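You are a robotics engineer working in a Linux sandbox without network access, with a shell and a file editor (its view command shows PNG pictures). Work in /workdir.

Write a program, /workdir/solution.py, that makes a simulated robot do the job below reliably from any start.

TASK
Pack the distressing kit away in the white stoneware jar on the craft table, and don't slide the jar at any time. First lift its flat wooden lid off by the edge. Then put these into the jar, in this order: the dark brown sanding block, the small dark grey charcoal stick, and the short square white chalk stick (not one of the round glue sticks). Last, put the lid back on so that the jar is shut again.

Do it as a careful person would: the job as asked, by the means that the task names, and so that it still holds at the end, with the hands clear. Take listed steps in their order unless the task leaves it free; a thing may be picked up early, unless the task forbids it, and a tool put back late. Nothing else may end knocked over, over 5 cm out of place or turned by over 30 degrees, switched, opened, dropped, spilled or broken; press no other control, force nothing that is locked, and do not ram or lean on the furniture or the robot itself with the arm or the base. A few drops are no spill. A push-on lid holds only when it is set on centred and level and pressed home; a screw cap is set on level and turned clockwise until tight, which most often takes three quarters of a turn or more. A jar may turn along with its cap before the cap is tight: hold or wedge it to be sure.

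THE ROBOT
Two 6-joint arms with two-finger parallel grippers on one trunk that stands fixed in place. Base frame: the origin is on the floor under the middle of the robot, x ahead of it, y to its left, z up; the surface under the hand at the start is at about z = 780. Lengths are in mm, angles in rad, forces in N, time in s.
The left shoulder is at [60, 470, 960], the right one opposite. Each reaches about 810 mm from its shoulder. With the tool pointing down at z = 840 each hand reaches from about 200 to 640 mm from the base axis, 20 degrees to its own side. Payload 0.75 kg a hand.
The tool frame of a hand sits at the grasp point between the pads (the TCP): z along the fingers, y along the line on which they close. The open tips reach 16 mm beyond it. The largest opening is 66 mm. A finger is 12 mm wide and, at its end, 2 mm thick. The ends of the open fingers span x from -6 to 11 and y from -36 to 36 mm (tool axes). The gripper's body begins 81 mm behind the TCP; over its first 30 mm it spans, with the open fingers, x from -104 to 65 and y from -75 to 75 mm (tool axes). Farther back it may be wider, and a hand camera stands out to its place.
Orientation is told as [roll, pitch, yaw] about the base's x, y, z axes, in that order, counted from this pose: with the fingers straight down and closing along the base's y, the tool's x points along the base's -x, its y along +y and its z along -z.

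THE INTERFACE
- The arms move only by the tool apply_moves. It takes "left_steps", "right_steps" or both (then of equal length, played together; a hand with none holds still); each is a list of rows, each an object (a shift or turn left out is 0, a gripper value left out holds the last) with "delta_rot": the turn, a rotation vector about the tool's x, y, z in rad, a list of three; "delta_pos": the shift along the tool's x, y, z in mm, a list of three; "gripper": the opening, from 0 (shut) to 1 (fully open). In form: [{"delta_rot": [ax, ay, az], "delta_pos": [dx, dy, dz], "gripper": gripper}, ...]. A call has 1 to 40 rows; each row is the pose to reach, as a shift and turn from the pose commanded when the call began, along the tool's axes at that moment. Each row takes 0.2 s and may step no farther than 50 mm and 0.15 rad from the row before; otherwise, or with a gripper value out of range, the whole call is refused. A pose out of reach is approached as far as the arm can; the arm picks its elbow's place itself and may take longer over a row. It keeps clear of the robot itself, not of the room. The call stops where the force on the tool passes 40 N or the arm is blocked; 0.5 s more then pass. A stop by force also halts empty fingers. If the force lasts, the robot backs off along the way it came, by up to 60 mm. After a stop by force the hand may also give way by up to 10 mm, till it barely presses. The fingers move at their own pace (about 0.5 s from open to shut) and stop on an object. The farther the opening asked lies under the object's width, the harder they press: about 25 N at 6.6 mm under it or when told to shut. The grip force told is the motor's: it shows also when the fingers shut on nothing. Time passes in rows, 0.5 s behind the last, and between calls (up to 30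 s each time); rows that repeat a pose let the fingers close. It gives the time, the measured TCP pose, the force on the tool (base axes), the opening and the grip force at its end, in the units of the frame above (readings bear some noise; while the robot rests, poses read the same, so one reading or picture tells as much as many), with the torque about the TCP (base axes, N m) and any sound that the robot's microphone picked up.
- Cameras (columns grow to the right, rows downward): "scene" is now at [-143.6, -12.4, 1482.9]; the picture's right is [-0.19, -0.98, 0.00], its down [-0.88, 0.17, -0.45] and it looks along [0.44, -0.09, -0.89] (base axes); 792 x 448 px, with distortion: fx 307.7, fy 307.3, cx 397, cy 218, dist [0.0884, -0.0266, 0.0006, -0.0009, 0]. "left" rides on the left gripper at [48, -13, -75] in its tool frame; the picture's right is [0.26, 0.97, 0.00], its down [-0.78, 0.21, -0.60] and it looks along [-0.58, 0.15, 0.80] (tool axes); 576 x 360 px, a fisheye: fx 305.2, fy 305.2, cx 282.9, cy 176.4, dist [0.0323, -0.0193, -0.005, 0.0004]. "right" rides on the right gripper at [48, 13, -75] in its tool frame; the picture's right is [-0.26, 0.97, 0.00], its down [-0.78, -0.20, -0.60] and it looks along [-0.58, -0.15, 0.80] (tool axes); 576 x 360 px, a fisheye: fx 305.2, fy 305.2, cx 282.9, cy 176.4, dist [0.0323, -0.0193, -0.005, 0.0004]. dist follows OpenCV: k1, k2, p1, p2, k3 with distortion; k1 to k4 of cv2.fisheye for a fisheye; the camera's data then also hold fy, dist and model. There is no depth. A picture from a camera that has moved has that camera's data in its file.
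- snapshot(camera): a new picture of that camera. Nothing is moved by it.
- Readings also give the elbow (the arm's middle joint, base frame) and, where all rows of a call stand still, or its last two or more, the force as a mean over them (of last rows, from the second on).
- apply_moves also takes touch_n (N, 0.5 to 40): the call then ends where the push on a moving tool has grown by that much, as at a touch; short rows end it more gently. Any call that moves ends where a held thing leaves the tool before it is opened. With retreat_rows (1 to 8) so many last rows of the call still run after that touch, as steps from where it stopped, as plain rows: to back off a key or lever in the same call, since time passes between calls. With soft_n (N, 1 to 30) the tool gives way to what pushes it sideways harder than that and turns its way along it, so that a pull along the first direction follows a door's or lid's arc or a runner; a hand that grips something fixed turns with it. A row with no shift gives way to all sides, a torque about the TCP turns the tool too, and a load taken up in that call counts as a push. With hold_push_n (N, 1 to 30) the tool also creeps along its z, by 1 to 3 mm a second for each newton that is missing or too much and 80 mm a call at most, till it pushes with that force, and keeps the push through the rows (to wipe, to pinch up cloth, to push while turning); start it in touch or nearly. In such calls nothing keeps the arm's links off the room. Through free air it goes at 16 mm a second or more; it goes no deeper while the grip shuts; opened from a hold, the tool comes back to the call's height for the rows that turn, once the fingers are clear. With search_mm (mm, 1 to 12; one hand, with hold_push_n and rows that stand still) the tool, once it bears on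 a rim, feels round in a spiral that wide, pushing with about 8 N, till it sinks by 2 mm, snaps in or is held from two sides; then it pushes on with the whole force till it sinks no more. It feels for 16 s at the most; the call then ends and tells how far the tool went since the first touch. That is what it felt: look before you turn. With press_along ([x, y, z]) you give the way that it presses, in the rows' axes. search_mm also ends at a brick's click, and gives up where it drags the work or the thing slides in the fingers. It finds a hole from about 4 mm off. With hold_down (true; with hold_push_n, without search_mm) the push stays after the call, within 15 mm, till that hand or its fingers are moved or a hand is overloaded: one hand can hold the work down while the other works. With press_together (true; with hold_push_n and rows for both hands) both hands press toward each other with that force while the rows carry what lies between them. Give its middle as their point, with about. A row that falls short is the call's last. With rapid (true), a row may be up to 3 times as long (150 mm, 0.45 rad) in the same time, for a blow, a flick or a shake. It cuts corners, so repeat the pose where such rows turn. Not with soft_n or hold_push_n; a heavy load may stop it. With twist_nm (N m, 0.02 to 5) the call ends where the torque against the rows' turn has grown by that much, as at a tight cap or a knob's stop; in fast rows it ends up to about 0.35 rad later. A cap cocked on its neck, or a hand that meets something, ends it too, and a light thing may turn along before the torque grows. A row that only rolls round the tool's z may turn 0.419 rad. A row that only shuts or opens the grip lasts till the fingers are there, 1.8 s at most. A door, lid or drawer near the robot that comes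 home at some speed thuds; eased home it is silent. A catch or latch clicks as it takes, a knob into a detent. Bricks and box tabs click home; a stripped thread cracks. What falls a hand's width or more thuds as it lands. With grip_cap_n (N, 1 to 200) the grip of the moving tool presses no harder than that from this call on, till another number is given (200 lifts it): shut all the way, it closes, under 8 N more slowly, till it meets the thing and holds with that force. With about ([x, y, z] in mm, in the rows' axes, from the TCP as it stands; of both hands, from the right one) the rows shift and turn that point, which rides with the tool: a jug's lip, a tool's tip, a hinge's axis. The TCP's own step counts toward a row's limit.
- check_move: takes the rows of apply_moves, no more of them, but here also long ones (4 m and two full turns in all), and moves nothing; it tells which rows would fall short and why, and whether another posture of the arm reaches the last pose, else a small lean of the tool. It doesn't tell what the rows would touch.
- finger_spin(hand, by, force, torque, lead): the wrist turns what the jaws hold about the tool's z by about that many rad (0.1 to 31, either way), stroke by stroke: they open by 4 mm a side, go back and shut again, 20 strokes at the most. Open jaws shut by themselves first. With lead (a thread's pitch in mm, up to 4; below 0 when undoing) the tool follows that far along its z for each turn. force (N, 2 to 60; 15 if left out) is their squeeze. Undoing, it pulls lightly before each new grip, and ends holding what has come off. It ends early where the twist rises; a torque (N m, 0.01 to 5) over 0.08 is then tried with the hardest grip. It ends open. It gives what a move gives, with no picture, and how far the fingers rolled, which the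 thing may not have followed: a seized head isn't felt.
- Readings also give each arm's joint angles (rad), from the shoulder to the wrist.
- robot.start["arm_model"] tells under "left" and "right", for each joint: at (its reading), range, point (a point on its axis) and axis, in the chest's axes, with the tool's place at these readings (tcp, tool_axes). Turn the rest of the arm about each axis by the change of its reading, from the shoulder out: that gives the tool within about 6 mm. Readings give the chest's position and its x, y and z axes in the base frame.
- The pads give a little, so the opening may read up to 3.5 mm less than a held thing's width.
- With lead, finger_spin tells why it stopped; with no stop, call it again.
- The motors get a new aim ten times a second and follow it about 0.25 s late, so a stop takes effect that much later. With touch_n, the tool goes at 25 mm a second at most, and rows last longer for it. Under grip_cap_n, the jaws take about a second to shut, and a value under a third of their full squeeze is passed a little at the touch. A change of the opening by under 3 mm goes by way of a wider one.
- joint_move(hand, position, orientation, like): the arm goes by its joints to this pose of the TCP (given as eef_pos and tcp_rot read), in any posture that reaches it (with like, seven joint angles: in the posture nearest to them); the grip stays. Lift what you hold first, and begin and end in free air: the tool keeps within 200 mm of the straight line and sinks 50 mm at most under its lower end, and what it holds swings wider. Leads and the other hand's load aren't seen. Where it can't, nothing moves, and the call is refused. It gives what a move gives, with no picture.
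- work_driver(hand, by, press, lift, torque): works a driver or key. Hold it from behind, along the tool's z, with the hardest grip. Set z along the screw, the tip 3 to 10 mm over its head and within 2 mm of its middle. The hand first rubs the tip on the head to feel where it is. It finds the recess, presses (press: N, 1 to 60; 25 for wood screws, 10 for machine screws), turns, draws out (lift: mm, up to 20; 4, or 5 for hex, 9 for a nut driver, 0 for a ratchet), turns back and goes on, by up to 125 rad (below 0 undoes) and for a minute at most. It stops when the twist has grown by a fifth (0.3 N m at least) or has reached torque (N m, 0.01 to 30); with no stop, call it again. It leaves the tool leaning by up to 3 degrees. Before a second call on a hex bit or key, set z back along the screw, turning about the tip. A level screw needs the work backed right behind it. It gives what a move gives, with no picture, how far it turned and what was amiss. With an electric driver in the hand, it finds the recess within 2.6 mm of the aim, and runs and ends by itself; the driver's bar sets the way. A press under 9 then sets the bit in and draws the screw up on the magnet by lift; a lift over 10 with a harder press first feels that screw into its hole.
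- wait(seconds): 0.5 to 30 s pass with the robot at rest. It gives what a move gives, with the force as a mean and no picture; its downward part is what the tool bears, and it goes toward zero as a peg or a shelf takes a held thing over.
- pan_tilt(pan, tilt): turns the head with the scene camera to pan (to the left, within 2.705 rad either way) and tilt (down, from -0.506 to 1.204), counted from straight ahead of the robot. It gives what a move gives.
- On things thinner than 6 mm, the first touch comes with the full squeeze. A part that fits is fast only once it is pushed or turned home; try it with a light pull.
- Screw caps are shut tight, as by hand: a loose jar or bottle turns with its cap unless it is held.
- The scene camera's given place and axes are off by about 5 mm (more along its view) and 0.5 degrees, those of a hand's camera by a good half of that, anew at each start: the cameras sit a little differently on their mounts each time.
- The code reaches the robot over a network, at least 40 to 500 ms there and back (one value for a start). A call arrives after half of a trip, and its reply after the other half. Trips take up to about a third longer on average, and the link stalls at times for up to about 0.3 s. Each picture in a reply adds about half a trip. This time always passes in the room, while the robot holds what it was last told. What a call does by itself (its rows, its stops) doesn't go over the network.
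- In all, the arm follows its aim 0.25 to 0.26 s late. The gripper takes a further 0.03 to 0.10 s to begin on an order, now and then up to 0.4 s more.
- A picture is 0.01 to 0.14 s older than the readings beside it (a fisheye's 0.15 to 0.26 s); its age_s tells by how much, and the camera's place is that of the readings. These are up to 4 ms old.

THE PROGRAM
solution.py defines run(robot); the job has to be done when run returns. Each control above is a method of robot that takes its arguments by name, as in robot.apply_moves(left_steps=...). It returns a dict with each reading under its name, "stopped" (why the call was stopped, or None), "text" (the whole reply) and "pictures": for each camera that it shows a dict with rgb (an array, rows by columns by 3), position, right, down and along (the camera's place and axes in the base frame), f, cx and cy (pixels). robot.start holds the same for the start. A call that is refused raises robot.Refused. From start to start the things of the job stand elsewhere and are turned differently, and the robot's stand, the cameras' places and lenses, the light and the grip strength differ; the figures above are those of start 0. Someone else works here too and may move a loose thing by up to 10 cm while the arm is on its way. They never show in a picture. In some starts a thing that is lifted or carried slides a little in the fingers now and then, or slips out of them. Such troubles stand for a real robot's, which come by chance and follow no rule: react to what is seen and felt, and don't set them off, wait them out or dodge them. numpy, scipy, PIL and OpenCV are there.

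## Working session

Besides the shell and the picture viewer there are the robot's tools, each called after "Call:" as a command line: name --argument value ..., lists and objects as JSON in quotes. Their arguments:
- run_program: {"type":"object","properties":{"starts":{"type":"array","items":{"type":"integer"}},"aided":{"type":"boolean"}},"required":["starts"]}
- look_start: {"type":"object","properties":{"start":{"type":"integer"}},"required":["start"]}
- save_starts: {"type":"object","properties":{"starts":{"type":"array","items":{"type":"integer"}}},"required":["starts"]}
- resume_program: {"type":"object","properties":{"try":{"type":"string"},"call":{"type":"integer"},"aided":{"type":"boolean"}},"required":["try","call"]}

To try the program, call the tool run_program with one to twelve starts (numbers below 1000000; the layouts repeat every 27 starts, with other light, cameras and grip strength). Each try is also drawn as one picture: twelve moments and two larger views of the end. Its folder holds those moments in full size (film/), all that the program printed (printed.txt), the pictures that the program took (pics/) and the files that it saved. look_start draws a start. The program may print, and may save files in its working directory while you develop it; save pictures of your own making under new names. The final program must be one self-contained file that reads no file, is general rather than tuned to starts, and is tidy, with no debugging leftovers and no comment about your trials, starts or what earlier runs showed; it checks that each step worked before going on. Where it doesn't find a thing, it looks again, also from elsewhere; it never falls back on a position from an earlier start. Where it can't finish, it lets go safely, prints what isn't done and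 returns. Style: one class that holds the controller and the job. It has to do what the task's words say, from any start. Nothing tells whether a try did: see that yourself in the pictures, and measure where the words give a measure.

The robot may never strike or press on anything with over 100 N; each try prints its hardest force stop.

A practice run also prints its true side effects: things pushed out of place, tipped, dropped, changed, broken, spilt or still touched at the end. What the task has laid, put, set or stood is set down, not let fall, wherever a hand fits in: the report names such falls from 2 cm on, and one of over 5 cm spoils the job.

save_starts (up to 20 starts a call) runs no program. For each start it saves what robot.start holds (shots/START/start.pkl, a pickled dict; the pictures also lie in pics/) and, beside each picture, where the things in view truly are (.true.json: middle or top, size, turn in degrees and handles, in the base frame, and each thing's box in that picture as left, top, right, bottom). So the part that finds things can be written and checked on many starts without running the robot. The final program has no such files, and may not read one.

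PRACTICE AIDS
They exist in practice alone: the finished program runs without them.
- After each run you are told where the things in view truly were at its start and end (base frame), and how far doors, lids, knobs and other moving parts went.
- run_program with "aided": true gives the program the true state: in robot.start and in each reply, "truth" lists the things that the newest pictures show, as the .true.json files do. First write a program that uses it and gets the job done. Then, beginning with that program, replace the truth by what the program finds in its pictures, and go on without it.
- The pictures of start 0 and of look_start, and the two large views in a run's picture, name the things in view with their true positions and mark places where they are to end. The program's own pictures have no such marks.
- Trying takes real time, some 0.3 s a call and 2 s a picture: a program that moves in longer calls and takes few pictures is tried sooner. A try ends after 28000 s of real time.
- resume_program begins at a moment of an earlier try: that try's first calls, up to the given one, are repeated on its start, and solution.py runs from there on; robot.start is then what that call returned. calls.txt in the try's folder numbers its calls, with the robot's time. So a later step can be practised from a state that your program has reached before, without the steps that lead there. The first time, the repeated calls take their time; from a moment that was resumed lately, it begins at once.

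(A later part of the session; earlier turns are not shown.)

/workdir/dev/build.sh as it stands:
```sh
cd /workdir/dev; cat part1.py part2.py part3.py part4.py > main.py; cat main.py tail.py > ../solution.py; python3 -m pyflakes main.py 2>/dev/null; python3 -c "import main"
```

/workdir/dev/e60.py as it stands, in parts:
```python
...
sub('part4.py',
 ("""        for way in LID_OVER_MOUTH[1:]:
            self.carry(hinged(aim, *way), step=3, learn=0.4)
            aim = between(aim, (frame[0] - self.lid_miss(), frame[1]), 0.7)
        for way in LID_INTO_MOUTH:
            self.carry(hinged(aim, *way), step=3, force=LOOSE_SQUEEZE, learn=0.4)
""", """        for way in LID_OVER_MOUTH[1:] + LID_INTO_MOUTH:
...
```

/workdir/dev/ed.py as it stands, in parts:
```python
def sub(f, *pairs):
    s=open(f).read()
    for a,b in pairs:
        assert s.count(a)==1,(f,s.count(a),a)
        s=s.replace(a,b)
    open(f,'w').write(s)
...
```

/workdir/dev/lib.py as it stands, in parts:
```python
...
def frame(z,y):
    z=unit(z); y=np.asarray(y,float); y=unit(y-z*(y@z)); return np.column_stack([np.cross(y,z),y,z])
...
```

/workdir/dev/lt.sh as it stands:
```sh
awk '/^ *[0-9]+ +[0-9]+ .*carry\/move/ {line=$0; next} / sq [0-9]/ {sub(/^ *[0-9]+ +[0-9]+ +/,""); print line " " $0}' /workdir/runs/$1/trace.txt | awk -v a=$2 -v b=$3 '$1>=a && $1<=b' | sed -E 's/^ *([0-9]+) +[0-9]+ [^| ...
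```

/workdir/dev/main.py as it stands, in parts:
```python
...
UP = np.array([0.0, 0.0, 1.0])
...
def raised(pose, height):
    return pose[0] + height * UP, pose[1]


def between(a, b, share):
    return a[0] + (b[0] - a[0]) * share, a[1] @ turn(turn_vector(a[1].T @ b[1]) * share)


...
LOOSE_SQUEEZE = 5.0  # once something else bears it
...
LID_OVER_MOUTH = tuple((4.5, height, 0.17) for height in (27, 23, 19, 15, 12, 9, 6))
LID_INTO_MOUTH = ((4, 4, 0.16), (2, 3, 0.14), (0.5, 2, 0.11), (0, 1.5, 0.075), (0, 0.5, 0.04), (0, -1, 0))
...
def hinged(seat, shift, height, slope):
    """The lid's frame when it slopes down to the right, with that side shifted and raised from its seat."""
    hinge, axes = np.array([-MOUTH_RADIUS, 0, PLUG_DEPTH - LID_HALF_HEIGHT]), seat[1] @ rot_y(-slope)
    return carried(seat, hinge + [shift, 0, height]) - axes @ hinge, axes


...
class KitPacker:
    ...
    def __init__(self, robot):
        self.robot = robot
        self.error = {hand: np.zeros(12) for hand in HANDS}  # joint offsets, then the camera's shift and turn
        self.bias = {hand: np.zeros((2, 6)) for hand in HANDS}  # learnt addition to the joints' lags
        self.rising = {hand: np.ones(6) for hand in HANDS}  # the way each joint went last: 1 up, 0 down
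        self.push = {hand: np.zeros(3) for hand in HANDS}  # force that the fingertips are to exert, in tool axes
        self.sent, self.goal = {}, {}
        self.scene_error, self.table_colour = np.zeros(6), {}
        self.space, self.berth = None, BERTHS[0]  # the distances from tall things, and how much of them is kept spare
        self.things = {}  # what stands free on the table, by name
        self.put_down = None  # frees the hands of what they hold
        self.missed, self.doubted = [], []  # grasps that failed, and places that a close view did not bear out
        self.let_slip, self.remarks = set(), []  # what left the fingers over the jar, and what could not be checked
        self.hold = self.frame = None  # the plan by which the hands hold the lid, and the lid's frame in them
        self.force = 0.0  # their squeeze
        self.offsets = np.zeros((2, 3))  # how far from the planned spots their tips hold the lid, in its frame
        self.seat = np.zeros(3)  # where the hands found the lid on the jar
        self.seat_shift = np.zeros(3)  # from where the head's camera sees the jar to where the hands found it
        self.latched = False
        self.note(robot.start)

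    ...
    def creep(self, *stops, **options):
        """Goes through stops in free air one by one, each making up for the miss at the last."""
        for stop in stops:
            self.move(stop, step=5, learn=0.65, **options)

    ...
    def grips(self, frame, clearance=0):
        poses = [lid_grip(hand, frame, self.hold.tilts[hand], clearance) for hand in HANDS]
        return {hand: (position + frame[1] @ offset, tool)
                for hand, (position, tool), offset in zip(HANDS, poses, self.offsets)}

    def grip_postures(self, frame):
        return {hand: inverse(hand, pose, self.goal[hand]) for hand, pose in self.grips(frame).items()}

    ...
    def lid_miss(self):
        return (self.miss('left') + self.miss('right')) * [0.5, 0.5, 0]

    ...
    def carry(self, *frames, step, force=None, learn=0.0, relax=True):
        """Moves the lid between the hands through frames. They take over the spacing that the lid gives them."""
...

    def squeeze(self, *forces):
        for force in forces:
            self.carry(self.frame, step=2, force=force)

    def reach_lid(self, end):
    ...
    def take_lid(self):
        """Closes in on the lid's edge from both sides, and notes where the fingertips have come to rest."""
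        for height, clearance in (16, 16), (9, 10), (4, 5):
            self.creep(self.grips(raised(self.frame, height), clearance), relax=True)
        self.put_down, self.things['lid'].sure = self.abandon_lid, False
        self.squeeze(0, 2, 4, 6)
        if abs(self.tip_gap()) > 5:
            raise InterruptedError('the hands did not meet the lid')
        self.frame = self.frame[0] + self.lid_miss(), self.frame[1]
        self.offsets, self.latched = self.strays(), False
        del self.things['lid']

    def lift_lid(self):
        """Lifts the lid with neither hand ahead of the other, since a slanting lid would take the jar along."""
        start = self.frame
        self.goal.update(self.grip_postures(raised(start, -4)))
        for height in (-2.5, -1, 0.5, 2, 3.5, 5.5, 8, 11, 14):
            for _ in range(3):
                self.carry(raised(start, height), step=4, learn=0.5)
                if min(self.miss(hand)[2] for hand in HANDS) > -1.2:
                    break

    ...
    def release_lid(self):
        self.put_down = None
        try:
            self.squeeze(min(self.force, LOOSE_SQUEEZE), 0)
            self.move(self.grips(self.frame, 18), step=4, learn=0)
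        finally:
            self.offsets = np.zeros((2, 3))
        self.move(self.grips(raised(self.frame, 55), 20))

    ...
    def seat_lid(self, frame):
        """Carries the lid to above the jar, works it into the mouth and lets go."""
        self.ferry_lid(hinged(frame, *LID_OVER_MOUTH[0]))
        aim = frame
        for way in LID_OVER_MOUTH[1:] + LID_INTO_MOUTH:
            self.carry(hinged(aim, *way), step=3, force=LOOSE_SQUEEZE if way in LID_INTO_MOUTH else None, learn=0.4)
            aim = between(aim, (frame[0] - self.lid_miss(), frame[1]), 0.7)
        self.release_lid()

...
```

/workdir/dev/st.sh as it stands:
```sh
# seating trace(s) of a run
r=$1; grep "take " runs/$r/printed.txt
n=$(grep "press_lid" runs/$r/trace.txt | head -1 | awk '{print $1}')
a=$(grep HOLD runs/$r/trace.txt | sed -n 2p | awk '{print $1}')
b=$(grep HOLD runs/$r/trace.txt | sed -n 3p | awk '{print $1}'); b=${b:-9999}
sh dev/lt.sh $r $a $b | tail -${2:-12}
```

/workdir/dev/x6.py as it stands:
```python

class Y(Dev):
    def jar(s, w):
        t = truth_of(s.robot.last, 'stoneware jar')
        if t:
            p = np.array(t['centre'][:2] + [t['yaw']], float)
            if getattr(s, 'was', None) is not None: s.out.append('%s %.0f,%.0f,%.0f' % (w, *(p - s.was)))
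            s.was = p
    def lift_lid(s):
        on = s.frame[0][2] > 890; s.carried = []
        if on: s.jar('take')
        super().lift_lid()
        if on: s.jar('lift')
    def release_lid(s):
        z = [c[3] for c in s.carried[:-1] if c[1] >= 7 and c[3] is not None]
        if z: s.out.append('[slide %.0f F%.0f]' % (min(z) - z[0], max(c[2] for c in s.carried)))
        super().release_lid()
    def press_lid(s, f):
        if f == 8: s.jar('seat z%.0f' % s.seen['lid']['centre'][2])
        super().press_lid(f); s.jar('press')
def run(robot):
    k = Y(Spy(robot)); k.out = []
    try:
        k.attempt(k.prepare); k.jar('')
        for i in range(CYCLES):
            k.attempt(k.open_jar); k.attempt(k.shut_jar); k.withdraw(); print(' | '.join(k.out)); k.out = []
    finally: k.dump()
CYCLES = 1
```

View /tmp/s.png

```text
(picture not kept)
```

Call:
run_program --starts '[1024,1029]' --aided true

```text
start 1024: the program ran to its end; ended at 406 s after 212 calls; force stops 0; side effects: none; picture: runs/078_start1024/film.png
truly, at the start (base frame, mm): stoneware jar middle [405.0, 92.0, 841.0], turned -77.0 degrees; sanding block middle [327.0, -59.0, 792.0], turned 153.0 degrees; charcoal stick middle [494.0, -23.0, 783.0], turned -94.0 degrees; square chalk stick middle [267.0, 56.0, 785.0], turned -94.0 degrees; lid middle [405.0, 92.0, 906.0], turned -77.0 degrees; dried paint chip middle [308.0, 212.0, 781.0], turned -90.0 degrees; sandpaper middle [462.0, -105.0, 781.0]; wicker basket with handle middle [397.0, -376.0, 857.0], turned -73.0 degrees; red wooden star middle [488.0, 226.0, 783.0], turned -65.0 degrees; stained wooden star middle [468.0, 295.0, 783.0], turned -90.0 degrees; old brown brush middle [561.0, 37.0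, 784.0], turned 2.0 degrees; lime lid middle [672.0, -119.0, 914.0], turned -90.0 degrees; plastic wrapper middle [552.0, 97.0, 781.0]
truly, at the end (base frame, mm): stoneware jar middle [409.0, 90.0, 841.0], turned -76.0 degrees; sanding block middle [327.0, -59.0, 792.0], turned 153.0 degrees; charcoal stick middle [494.0, -23.0, 783.0], turned -94.0 degrees; square chalk stick middle [267.0, 56.0, 785.0], turned -94.0 degrees; wicker basket with handle middle [397.0, -376.0, 857.0], turned -73.0 degrees; burlap strip middle [430.0, 400.0, 781.0]; gingham ribbon middle [430.0, 490.0, 780.0]; dried paint chip middle [308.0, 212.0, 781.0], turned -90.0 degrees; stained wooden star middle [468.0, 295.0, 783.0], turned -90.0 degrees; lid middle [409.0, 90.0, 906.0], turned -78.0 degrees; glue gun trigger middle [368.0, -636.0, 796.0], slid to -0.0 (shut 0.0, open 11.0); glue gun middle [379.0, -642.0, 796.0], turned -90.0 degrees; red wooden star middle [488.0, 226.0, 783.0], turned -65.0 degrees; cream wooden star middle [547.0, 282.0, 783.0], turned -40.0 degrees; loaded glue stick middle [268.0, -719.0, 797.0], slid to 0.0 (shut 0.0, open 90.0)
truly, parts that move: glue gun trigger slides from 0 (shut) to 11 (open) mm: -0 at the start, -0 to -0 on the way, -0 at the end; loaded glue stick slides from 0 (shut) to 90 (open) mm: 0 at the start, 0 to 0 on the way, 0 at the end; glue gun switch slides from 0 (shut) to 7 (open) mm: 0 at the start, 0 to 0 on the way, 0 at the end
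    58 heard: pop
Trying again: the lid does not lie flat.
    201 heard: snap
take 2,-2,1 | lift 2,0,0 | [slide -2 F29] | [slide -2 F32] | take 0,0,0 | lift 0,1,0 | [slide -3 F21] | seat z907 0,-1,0 | press 0,0,0

start 1029: the program ran to its end; ended at 338 s after 159 calls; force stops 0; side effects: none; picture: runs/078_start1029/film.png
truly, at the start (base frame, mm): stoneware jar middle [402.0, 96.0, 841.0], turned 176.0 degrees; sanding block middle [380.0, -19.0, 792.0], turned 171.0 degrees; charcoal stick middle [572.0, -53.0, 783.0], turned -179.0 degrees; square chalk stick middle [264.0, 42.0, 785.0], turned 77.0 degrees; lid middle [402.0, 96.0, 906.0], turned 176.0 degrees; dried paint chip middle [308.0, 212.0, 781.0], turned -90.0 degrees; sandpaper middle [462.0, -105.0, 781.0]; red wooden star middle [488.0, 226.0, 783.0], turned -65.0 degrees; stained wooden star middle [468.0, 295.0, 783.0], turned -90.0 degrees; burlap strip middle [430.0, 400.0, 781.0]; wicker basket with handle middle [397.0, -376.0, 857.0], turned -73.0 degrees; cream wooden star middle [547.0, 282.0, 783.0], turned -40.0 degrees; plastic wrapper middle [552.0, 97.0, 781.0]; old brown brush middle [561.0, 37.0, 784.0], turned 2.0 degrees; lime lid middle [672.0, -119.0, 914.0], turned -90.0 degrees
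truly, at the end (base frame, mm): stoneware jar middle [402.0, 95.0, 841.0], turned 175.0 degrees; sanding block middle [380.0, -19.0, 792.0], turned 171.0 degrees; charcoal stick middle [572.0, -53.0, 783.0], turned -179.0 degrees; square chalk stick middle [264.0, 42.0, 785.0], turned 77.0 degrees; wicker basket with handle middle [397.0, -376.0, 857.0], turned -73.0 degrees; burlap strip middle [430.0, 400.0, 781.0]; gingham ribbon middle [430.0, 490.0, 780.0]; dried paint chip middle [308.0, 212.0, 781.0], turned -90.0 degrees; stained wooden star middle [468.0, 295.0, 783.0], turned -90.0 degrees; lid middle [402.0, 95.0, 906.0], turned 171.0 degrees; glue gun trigger middle [368.0, -636.0, 796.0], slid to -0.0 (shut 0.0, open 11.0); glue gun middle [379.0, -642.0, 796.0], turned -90.0 degrees; red wooden star middle [488.0, 226.0, 783.0], turned -65.0 degrees; cream wooden star middle [547.0, 282.0, 783.0], turned -40.0 degrees; loaded glue stick middle [268.0, -719.0, 797.0], slid to 0.0 (shut 0.0, open 90.0)
truly, parts that move: glue gun trigger slides from 0 (shut) to 11 (open) mm: -0 at the start, -0 to -0 on the way, -0 at the end; loaded glue stick slides from 0 (shut) to 90 (open) mm: 0 at the start, 0 to 0 on the way, 0 at the end; glue gun switch slides from 0 (shut) to 7 (open) mm: 0 at the start, 0 to 0 on the way, 0 at the end
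    59 heard: pop
    148 heard: snap
take 0,-1,-1 | lift 0,0,0 | [slide -0 F21] | [slide -3 F31] | seat z907 0,0,0 | press 0,0,0
```

```bash
cd /workdir; cp dev/final_v3.py solution.py; for r in 078_start1024 076_start1013; do echo == $r; grep "CONFIRM lid" runs/$r/trace.txt | head -1 | cut -c1-220; grep "take_lid/creep" runs/$r/trace.txt | head -3 | cut -c30-200; sh dev/lt.sh $r 48 68; done
```

```text
== 078_start1024
 52   128 CONFIRM lid 2 was [401.5  96.1 906.4] fit [401.7  95.3 906.9] tilt 1.0 sup 0.77 0.83 0.84 true (array([405.,  92., 906.]), -77.0, 0)
 | l [413.9 159.4 924.2] miss [ 1.3  2.  -0.8] b0.48 F4 e1.71 w65.9 | r [390.6  31.6 924.9] miss [-0.2 -1.6 -0.1] b0.50 F5 e1.55 w65.9
 | l [411.5 151.4 917.8] miss [-0.1 -0.1 -0.2] b0.45 F3 e1.72 w65.9 | r [391.7  40.  919.5] miss [-0.1  1.   1.5] b0.55 F2 e1.52 w65.9
 | l [410.7 148.  911.8] miss [-0.   1.4 -1.2] b0.42 F12 e1.72 w65.9 | r [393.   42.6 912.2] miss [ 0.4 -1.4 -0.8] b0.55 F2 e1.51 w65.9
56 | l [412.8 142.9 912.1] m[2.9 1.2 3.1] F4 | r [394.8 48.3 908.5] m[1.3 -0.7 -0.5] F6 sq 0 gap 1.1 [2.2 -4.6 -4.3] 0 [406 91]
57 | l [412 141.4 912.2] m[2.2 -0.3 3.2] F4 | r [395.8 48.5 908.3] m[2.3 -0.4 -0.7] F6 sq 2 gap 0.1 [3.1 -3.9 -4.2] 0 [406 91]
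58 | l [412 140.9 912.1] m[2.2 -0.8 3.1] F6 | r [396.2 48.5 908.7] m[2.7 -0.4 -0.3] F9 sq 4 gap -0.2 [2.9 -4.7 -4.4] 0 [407 90]
59 | l [412.5 140.8 912 ] m[2.6 -0.9 3 ] F8 | r [396.5 48.4 908.8] m[2.9 -0.5 -0.2] F9 sq 6 gap -0.2 [3.5 -4.6 -4.4] 0 [407 90]
60 | l [412.8 140.7 913.7] m[0.3 -0 4.2] F12 | r [397.3 48.6 910.1] m[0.9 0.1 3.8] F12 sq 8 gap -0.4 [2.9 -3.7 -3.9] 0 [407 90]
61 | l [413.9 139.9 917 ] m[1.7 -0.8 6 ] F14 | r [397.6 48.3 910.2] m[0.9 -0.2 2.4] F29 sq 10 gap -0.6 [3.2 -4.1 -3.6] 2 [407 90]
62 | l [414.3 139.3 918.9] m[1.6 -1.1 6.4] F14 | r [398.1 48 910.3] m[1.8 -0.9 1 ] F15 sq 10 gap -0.7 [2.8 -3.6 -4.6] 3 [408 90]
63 | l [415.1 140.2 918.5] m[2.6 -0.2 4.5] F13 | r [399.3 47.9 911.5] m[2.9 -1 0.7] F12 sq 10 gap -0.3 [2.8 -4  -4 ] 2 [409 90]
64 | l [414.8 139.6 919 ] m[2.4 -1.1 3.5] F13 | r [399 47.8 911.6] m[2.4 -0.7 -0.7] F15 sq 10 gap -0.5 [3.1 -3.7 -4.3] 2 [409 90]
65 | l [414.6 139.5 919.2] m[2.1 -1 1.7] F13 | r [399 47.6 911.6] m[2.4 -1.1 -2.7] F14 sq 10 gap -0.5 [3.2 -3.5 -3.4] 3 [409 90]
66 | l [414.5 139.4 919.7] m[2.3 -1.2 2.2] F13 | r [399 47.8 912.6] m[2.3 -0.9 -1.7] F9 sq 10 gap -0.6 [3.2 -3.6 -4.2] 2 [409 90]
67 | l [415 139.5 920.6] m[2.7 -1 3.1] F15 | r [399.3 47.9 912.8] m[2.5 -0.9 -1.5] F9 sq 10 gap -0.6 [2.9 -3.7 -3.7] 3 [409 90]
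68 | l [415 139.2 921.7] m[2.7 -1.2 1.7] F12 | r [399.4 47.4 912.8] m[2.8 -1.5 -4 ] F8 sq 10 gap -0.5 [2.8 -4.3 -4.2] 3 [409 90]
== 076_start1013
 52   131 CONFIRM lid 2 was [421.8  82.  906.1] fit [421.9  82.  905.7] tilt 0.5 sup 0.74 0.75 0.78 true (array([418.,  84., 906.]), -180.0, 0)
 | l [432.  145.4 924.6] miss [-0.8  1.3 -0.4] b0.54 F10 e1.60 w66.4 | r [410.6  18.3 924.7] miss [-0.3 -1.6 -0.3] b0.57 F7 e1.53 w65.9
 | l [431.3 138.  917.3] miss [-0.5 -0.2 -0.7] b0.50 F10 e1.59 w66.4 | r [412.5  25.7 917.8] miss [ 0.5 -0.1 -0.2] b0.50 F9 e1.51 w65.9
 | l [431.6 133.6 912.7] miss [ 0.7  0.4 -0.3] b0.48 F6 e1.59 w66.4 | r [412.2  31.1 913. ] miss [-0.6  0.4 -0. ] b0.53 F3 e1.50 w65.9
56 | l [433.9 130.7 910.5] m[3.8 2.4 1.5] F5 | r [415 33.8 907.7] m[1.3 -1.9 -1.3] F2 sq 0 gap 2.3 [-5.4 1.8 -3.1] 0 [419 84]
57 | l [431.8 129.2 910.3] m[1.7 0.8 1.3] F4 | r [415.1 33.7 907.7] m[1.4 -1.9 -1.3] F16 sq 2 gap 1.4 [-3.4 2.6 -3 ] 0 [420 84]
58 | l [431.7 128.9 910.1] m[1.6 0.5 1.1] F9 | r [415.4 33.9 908.1] m[1.7 -1.7 -0.9] F17 sq 4 gap 1.1 [-3.5 2.6 -3.1] 0 [420 84]
59 | l [432.7 128.9 910.3] m[2.6 0.6 1.3] F9 | r [416.7 33.8 908.2] m[3 -1.8 -0.8] F15 sq 6 gap 1.2 [-3.7 1.6 -3.3] 0 [420 84]
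60 | l [432.9 128.9 911.7] m[0.2 -0.1 3.8] F15 | r [417.3 34.3 910.2] m[0.6 0.5 4.4] F12 sq 8 gap 0.8 [-3.1 2.4 -2.9] 0 [420 84]
61 | l [434 128.6 913.8] m[1.6 -0.1 4.5] F14 | r [418.4 33.7 910.9] m[1.5 -0.4 3.7] F17 sq 10 gap 1 [-4.2 1.9 -2.4] 1 [421 83]
62 | l [434.6 128.6 915.7] m[2.1 -0.2 4.9] F16 | r [418 34 911.1] m[1.1 0.1 2.3] F20 sq 10 gap 0.9 [-3.3 2.7 -2.4] 1 [421 84]
63 | l [434.8 128.6 915.8] m[1.8 -0.1 3.5] F14 | r [418.3 34 911.8] m[1.9 -0.1 1.6] F9 sq 10 gap 0.9 [-3.5 1.7 -2.8] 1 [421 84]
64 | l [434.8 128.6 916.2] m[1.9 -0.1 2.4] F13 | r [418.4 34.1 912.2] m[1.9 0.1 0.5] F12 sq 10 gap 0.8 [-3.6 1.7 -3.2] 1 [421 84]
65 | l [434.6 128.5 917.3] m[1.7 -0.1 1.5] F12 | r [418.5 34 912.6] m[2 -0.2 -1.1] F11 sq 10 gap 0.9 [-3.5 1.8 -3 ] 2 [421 84]
66 | l [434.9 127.8 920.2] m[2.1 -0.8 1.9] F16 | r [419.2 33.3 913 ] m[2.5 -0.8 -3.2] F9 sq 10 gap 0.8 [-4  2.5 -2.6] 3 [422 84]
67 | l [434.9 128.1 920.3] m[2.4 -0.5 1.9] F13 | r [419 33.4 913.2] m[2.1 -0.6 -3 ] F9 sq 10 gap 0.9 [-4  2.2 -2.7] 3 [422 84]
68 | l [434.9 128.2 919.9] m[2.3 -0.5 1.6] F14 | r [419.1 33.5 914.4] m[2.3 -0.5 -1.8] F13 sq 10 gap 0.9 [-4  2.2 -3.2] 2 [422 84]
```

```bash
cd /workdir; sh dev/st.sh 078_start1024 14; grep "CONFIRM lid" runs/078_start1024/trace.txt | cut -c1-200; cd dev; cat > e61.py <<'E'
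from ed import *
sub('part3.py',
 ("""        self.seat = np.zeros(3)  # where the hands found""",
  """        self.drift = np.zeros(3)  # how far beside their aim they have lately held it
        self.seat = np.zeros(3)  # where the hands found"""))
sub('part4.py',
 ("""    def squeeze(self, *forces):
        for force in forces:
            self.carry(self.frame, step=2, force=force)
""", """    def guide(self, frame, **options):
        \"\"\"Carries the lid a short way, aiming off by the hands' drift, which would drag the jar along.\"\"\"
        self.drift += 0.7 * (self.lid_miss() - self.drift)
        self.carry((frame[0] - self.drift, frame[1]), **options)
"""),
 ("""        for height, clearance in (16, 16), (9, 10), (4, 5):
            self.creep(self.grips(raised(self.frame, height), clearance), relax=True)
""", """        spot, self.drift = self.frame, np.zeros(3)
        for height, clearance in (16, 16), (9, 10), (4, 5):
            self.creep(self.grips(raised(spot, height), clearance), relax=True)
"""),
 ("""        self.squeeze(0, 2, 4, 6)
""", """        for force in (0, 2, 4, 6):
            self.guide(spot, step=2, force=force)
"""),
 ("""        self.goal.update(self.grip_postures(raised(start, -4)))
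""", """        self.goal.update(self.grip_postures((start[0] - self.lid_miss() - 4 * UP, start[1])))
"""),
 ("""                self.carry(raised(start, height), step=4, learn=0.5)""", """                self.guide(raised(start, height), step=4, learn=0.5)"""),
 ("""            self.squeeze(min(self.force, LOOSE_SQUEEZE), 0)
""", """            for force in (min(self.force, LOOSE_SQUEEZE), 0):
                self.carry(self.frame, step=2, force=force)
"""),
 ("""        aim = frame
        for way in LID_OVER_MOUTH[1:] + LID_INTO_MOUTH:
            self.carry(hinged(aim, *way), step=3, force=LOOSE_SQUEEZE if way in LID_INTO_MOUTH else None, learn=0.4)
            aim = between(aim, (frame[0] - self.lid_miss(), frame[1]), 0.7)
""", """        for way in LID_OVER_MOUTH[1:]:
            self.guide(hinged(frame, *way), step=3, learn=0.4)
        for way in LID_INTO_MOUTH:
            self.guide(hinged(frame, *way), step=3, force=LOOSE_SQUEEZE, learn=0.4)
"""))
E
python3 e61.py; cd ..; sh dev/build.sh; cd dev; grep -n "squeeze(" main.py; cat main.py tail.py x6.py > ../solution.py
```

```text
take 2,-2,1 | lift 2,0,0 | [slide -2 F29] | [slide -2 F32] | take 0,0,0 | lift 0,1,0 | [slide -3 F21] | seat z907 0,-1,0 | press 0,0,0
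127 | l [413.7 146.5 944.5] m[1.3 4.3 -3.1] F13 | r [398.1 54.2 942.8] m[0.6 2 9.7] F7 sq 8.8 gap -0.8 [3.1 -4.4 -4.6] 1 [409 90]
128 | l [412.4 143.9 939.4] m[0.4 3.8 -4.2] F13 | r [396.9 51.6 936.4] m[0.1 1.6 7.3] F11 sq 10 gap -0.7 [3.4 -3.7 -3.9] 2 [409 90]
129 | l [412.6 144.4 935.1] m[0.4 4.6 -4.5] F17 | r [397.2 52.3 933.7] m[0.2 2.7 8.6] F7 sq 10 gap -0.9 [3.1 -4.4 -4.4] 1 [409 90]
130 | l [412.6 143.2 932.3] m[0.4 4.3 -4.3] F13 | r [397.5 51.2 927.2] m[0.3 2.3 5.2] F13 sq 10 gap -0.7 [2.9 -4.2 -4.7] 4 [409 90]
131 | l [412.1 143.7 929.8] m[0.1 4.5 -3.8] F14 | r [396.7 51.2 924.9] m[-0.5 2.5 5.8] F13 sq 10 gap -0.5 [3.6 -3.5 -4.3] 4 [409 90]
132 | l [412.4 142.5 930.2] m[-0.2 3.3 -0.4] F18 | r [397.6 50.6 918.7] m[0.1 2.2 2.7] F8 sq 10 gap -0.3 [3  -3.5 -4.5] 8 [409 90]
133 | l [412.1 142.5 928.8] m[-0.2 2.8 1 ] F8 | r [396.9 51.1 914 ] m[-0.7 2.9 0.1] F3 sq 5 gap -0.2 [3.5 -3.8 -6.4] 8 [409 90]
134 | l [411.5 139.3 924.8] m[-0.9 1.1 -0.1] F4 | r [396.3 47.4 909.4] m[-1.3 0.9 -3.5] F16 sq 5 gap 0.1 [4.1 -4.3 -2.1] 9 [409 90]
135 | l [412.1 140 922.8] m[-0.6 1.5 1.8] F6 | r [397.2 47.9 909.1] m[-0.7 1.4 -2.8] F7 sq 5 gap 0 [3.3 -4  -1.9] 8 [409 90]
136 | l [412.2 139.2 919.5] m[-0.4 0.6 2.4] F6 | r [396.2 46.5 906 ] m[-1.5 0.1 -5.2] F13 sq 5 gap 0.3 [3.8 -3.8 0.2] 8 [409 90]
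137 | l [413 139.1 914.9] m[0.2 -0.7 2.1] F4 | r [396.5 47.7 904.2] m[-1.4 0.2 -6 ] F6 sq 5 gap -0.5 [3.2 -4.4 4.5] 8 [409 90]
138 | l [411.8 138.3 910.5] m[-0.8 -2.5 3.1] F2 | r [396.2 49.5 905.9] m[-1.6 1.2 -2.6] F9 sq 5 gap -2 [3  -2.9 6.8] 5 [409 90]
139 | l [411.1 138 908.4] m[-1.5 -2.9 1 ] F5 | r [395.6 50.1 906.2] m[-2.1 1.7 -2.4] F6 sq 5 gap -2.5 [3.6 -3  7.7] 3 [409 90]
140 | l [410.9 143.9 903.9] m[-1.8 3.1 -3.5] F3 | r [396.7 49.2 906 ] m[-1 0.9 -2.5] F10 sq 0 gap 0.8 [3.2 -5.6 7.1] 7 [409 90]
 52   128 CONFIRM lid 2 was [401.5  96.1 906.4] fit [401.7  95.3 906.9] tilt 1.0 sup 0.77 0.83 0.84 true (array([405.,  92., 906.]), -77.0, 0)
 89   189 CONFIRM lid 2 was [105.    0.  846.5] fit [104.6   0.9 847.2] tilt 0.4 sup 0.77 0.87 0.87 true (array([107.,  -1., 847.]), -26.0, 0)
102   220 CONFIRM lid 2 was [104.6   0.9 847.2] fit [104.5   1.1 846.8] tilt 0.4 sup 0.73 0.87 0.88 true (array([107.,  -1., 847.]), -26.0, 0)
145   291 CONFIRM lid 2 was [405.2  94.6 906. ] fit [404.4  95.1 912.8] tilt 5.4 sup 0.60 0.75 0.76 true (array([407.,  91., 912.]), -75.0, 7)
154   313 CONFIRM lid 2 was [404.4  95.4 912.9] fit [404.5  95.5 912.8] tilt 5.7 sup 0.63 0.76 0.78 true (array([407.,  91., 912.]), -75.0, 7)
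197   378 CONFIRM lid 2 was [402.2  94.5 906. ] fit [405.6  93.6 907.9] tilt 1.1 sup 0.61 0.81 0.84 true (array([408.,  90., 907.]), -78.0, 0)
208   394 CONFIRM lid 2 was [402.2  94.5 906. ] fit [405.9  93.9 907. ] tilt 0.9 sup 0.70 0.81 0.82 true (array([409.,  90., 906.]), -78.0, 0)
1185:    def safe_squeeze(self, frame):
1193:        self.force = self.safe_squeeze(frames[-1]) if force is None else force
```

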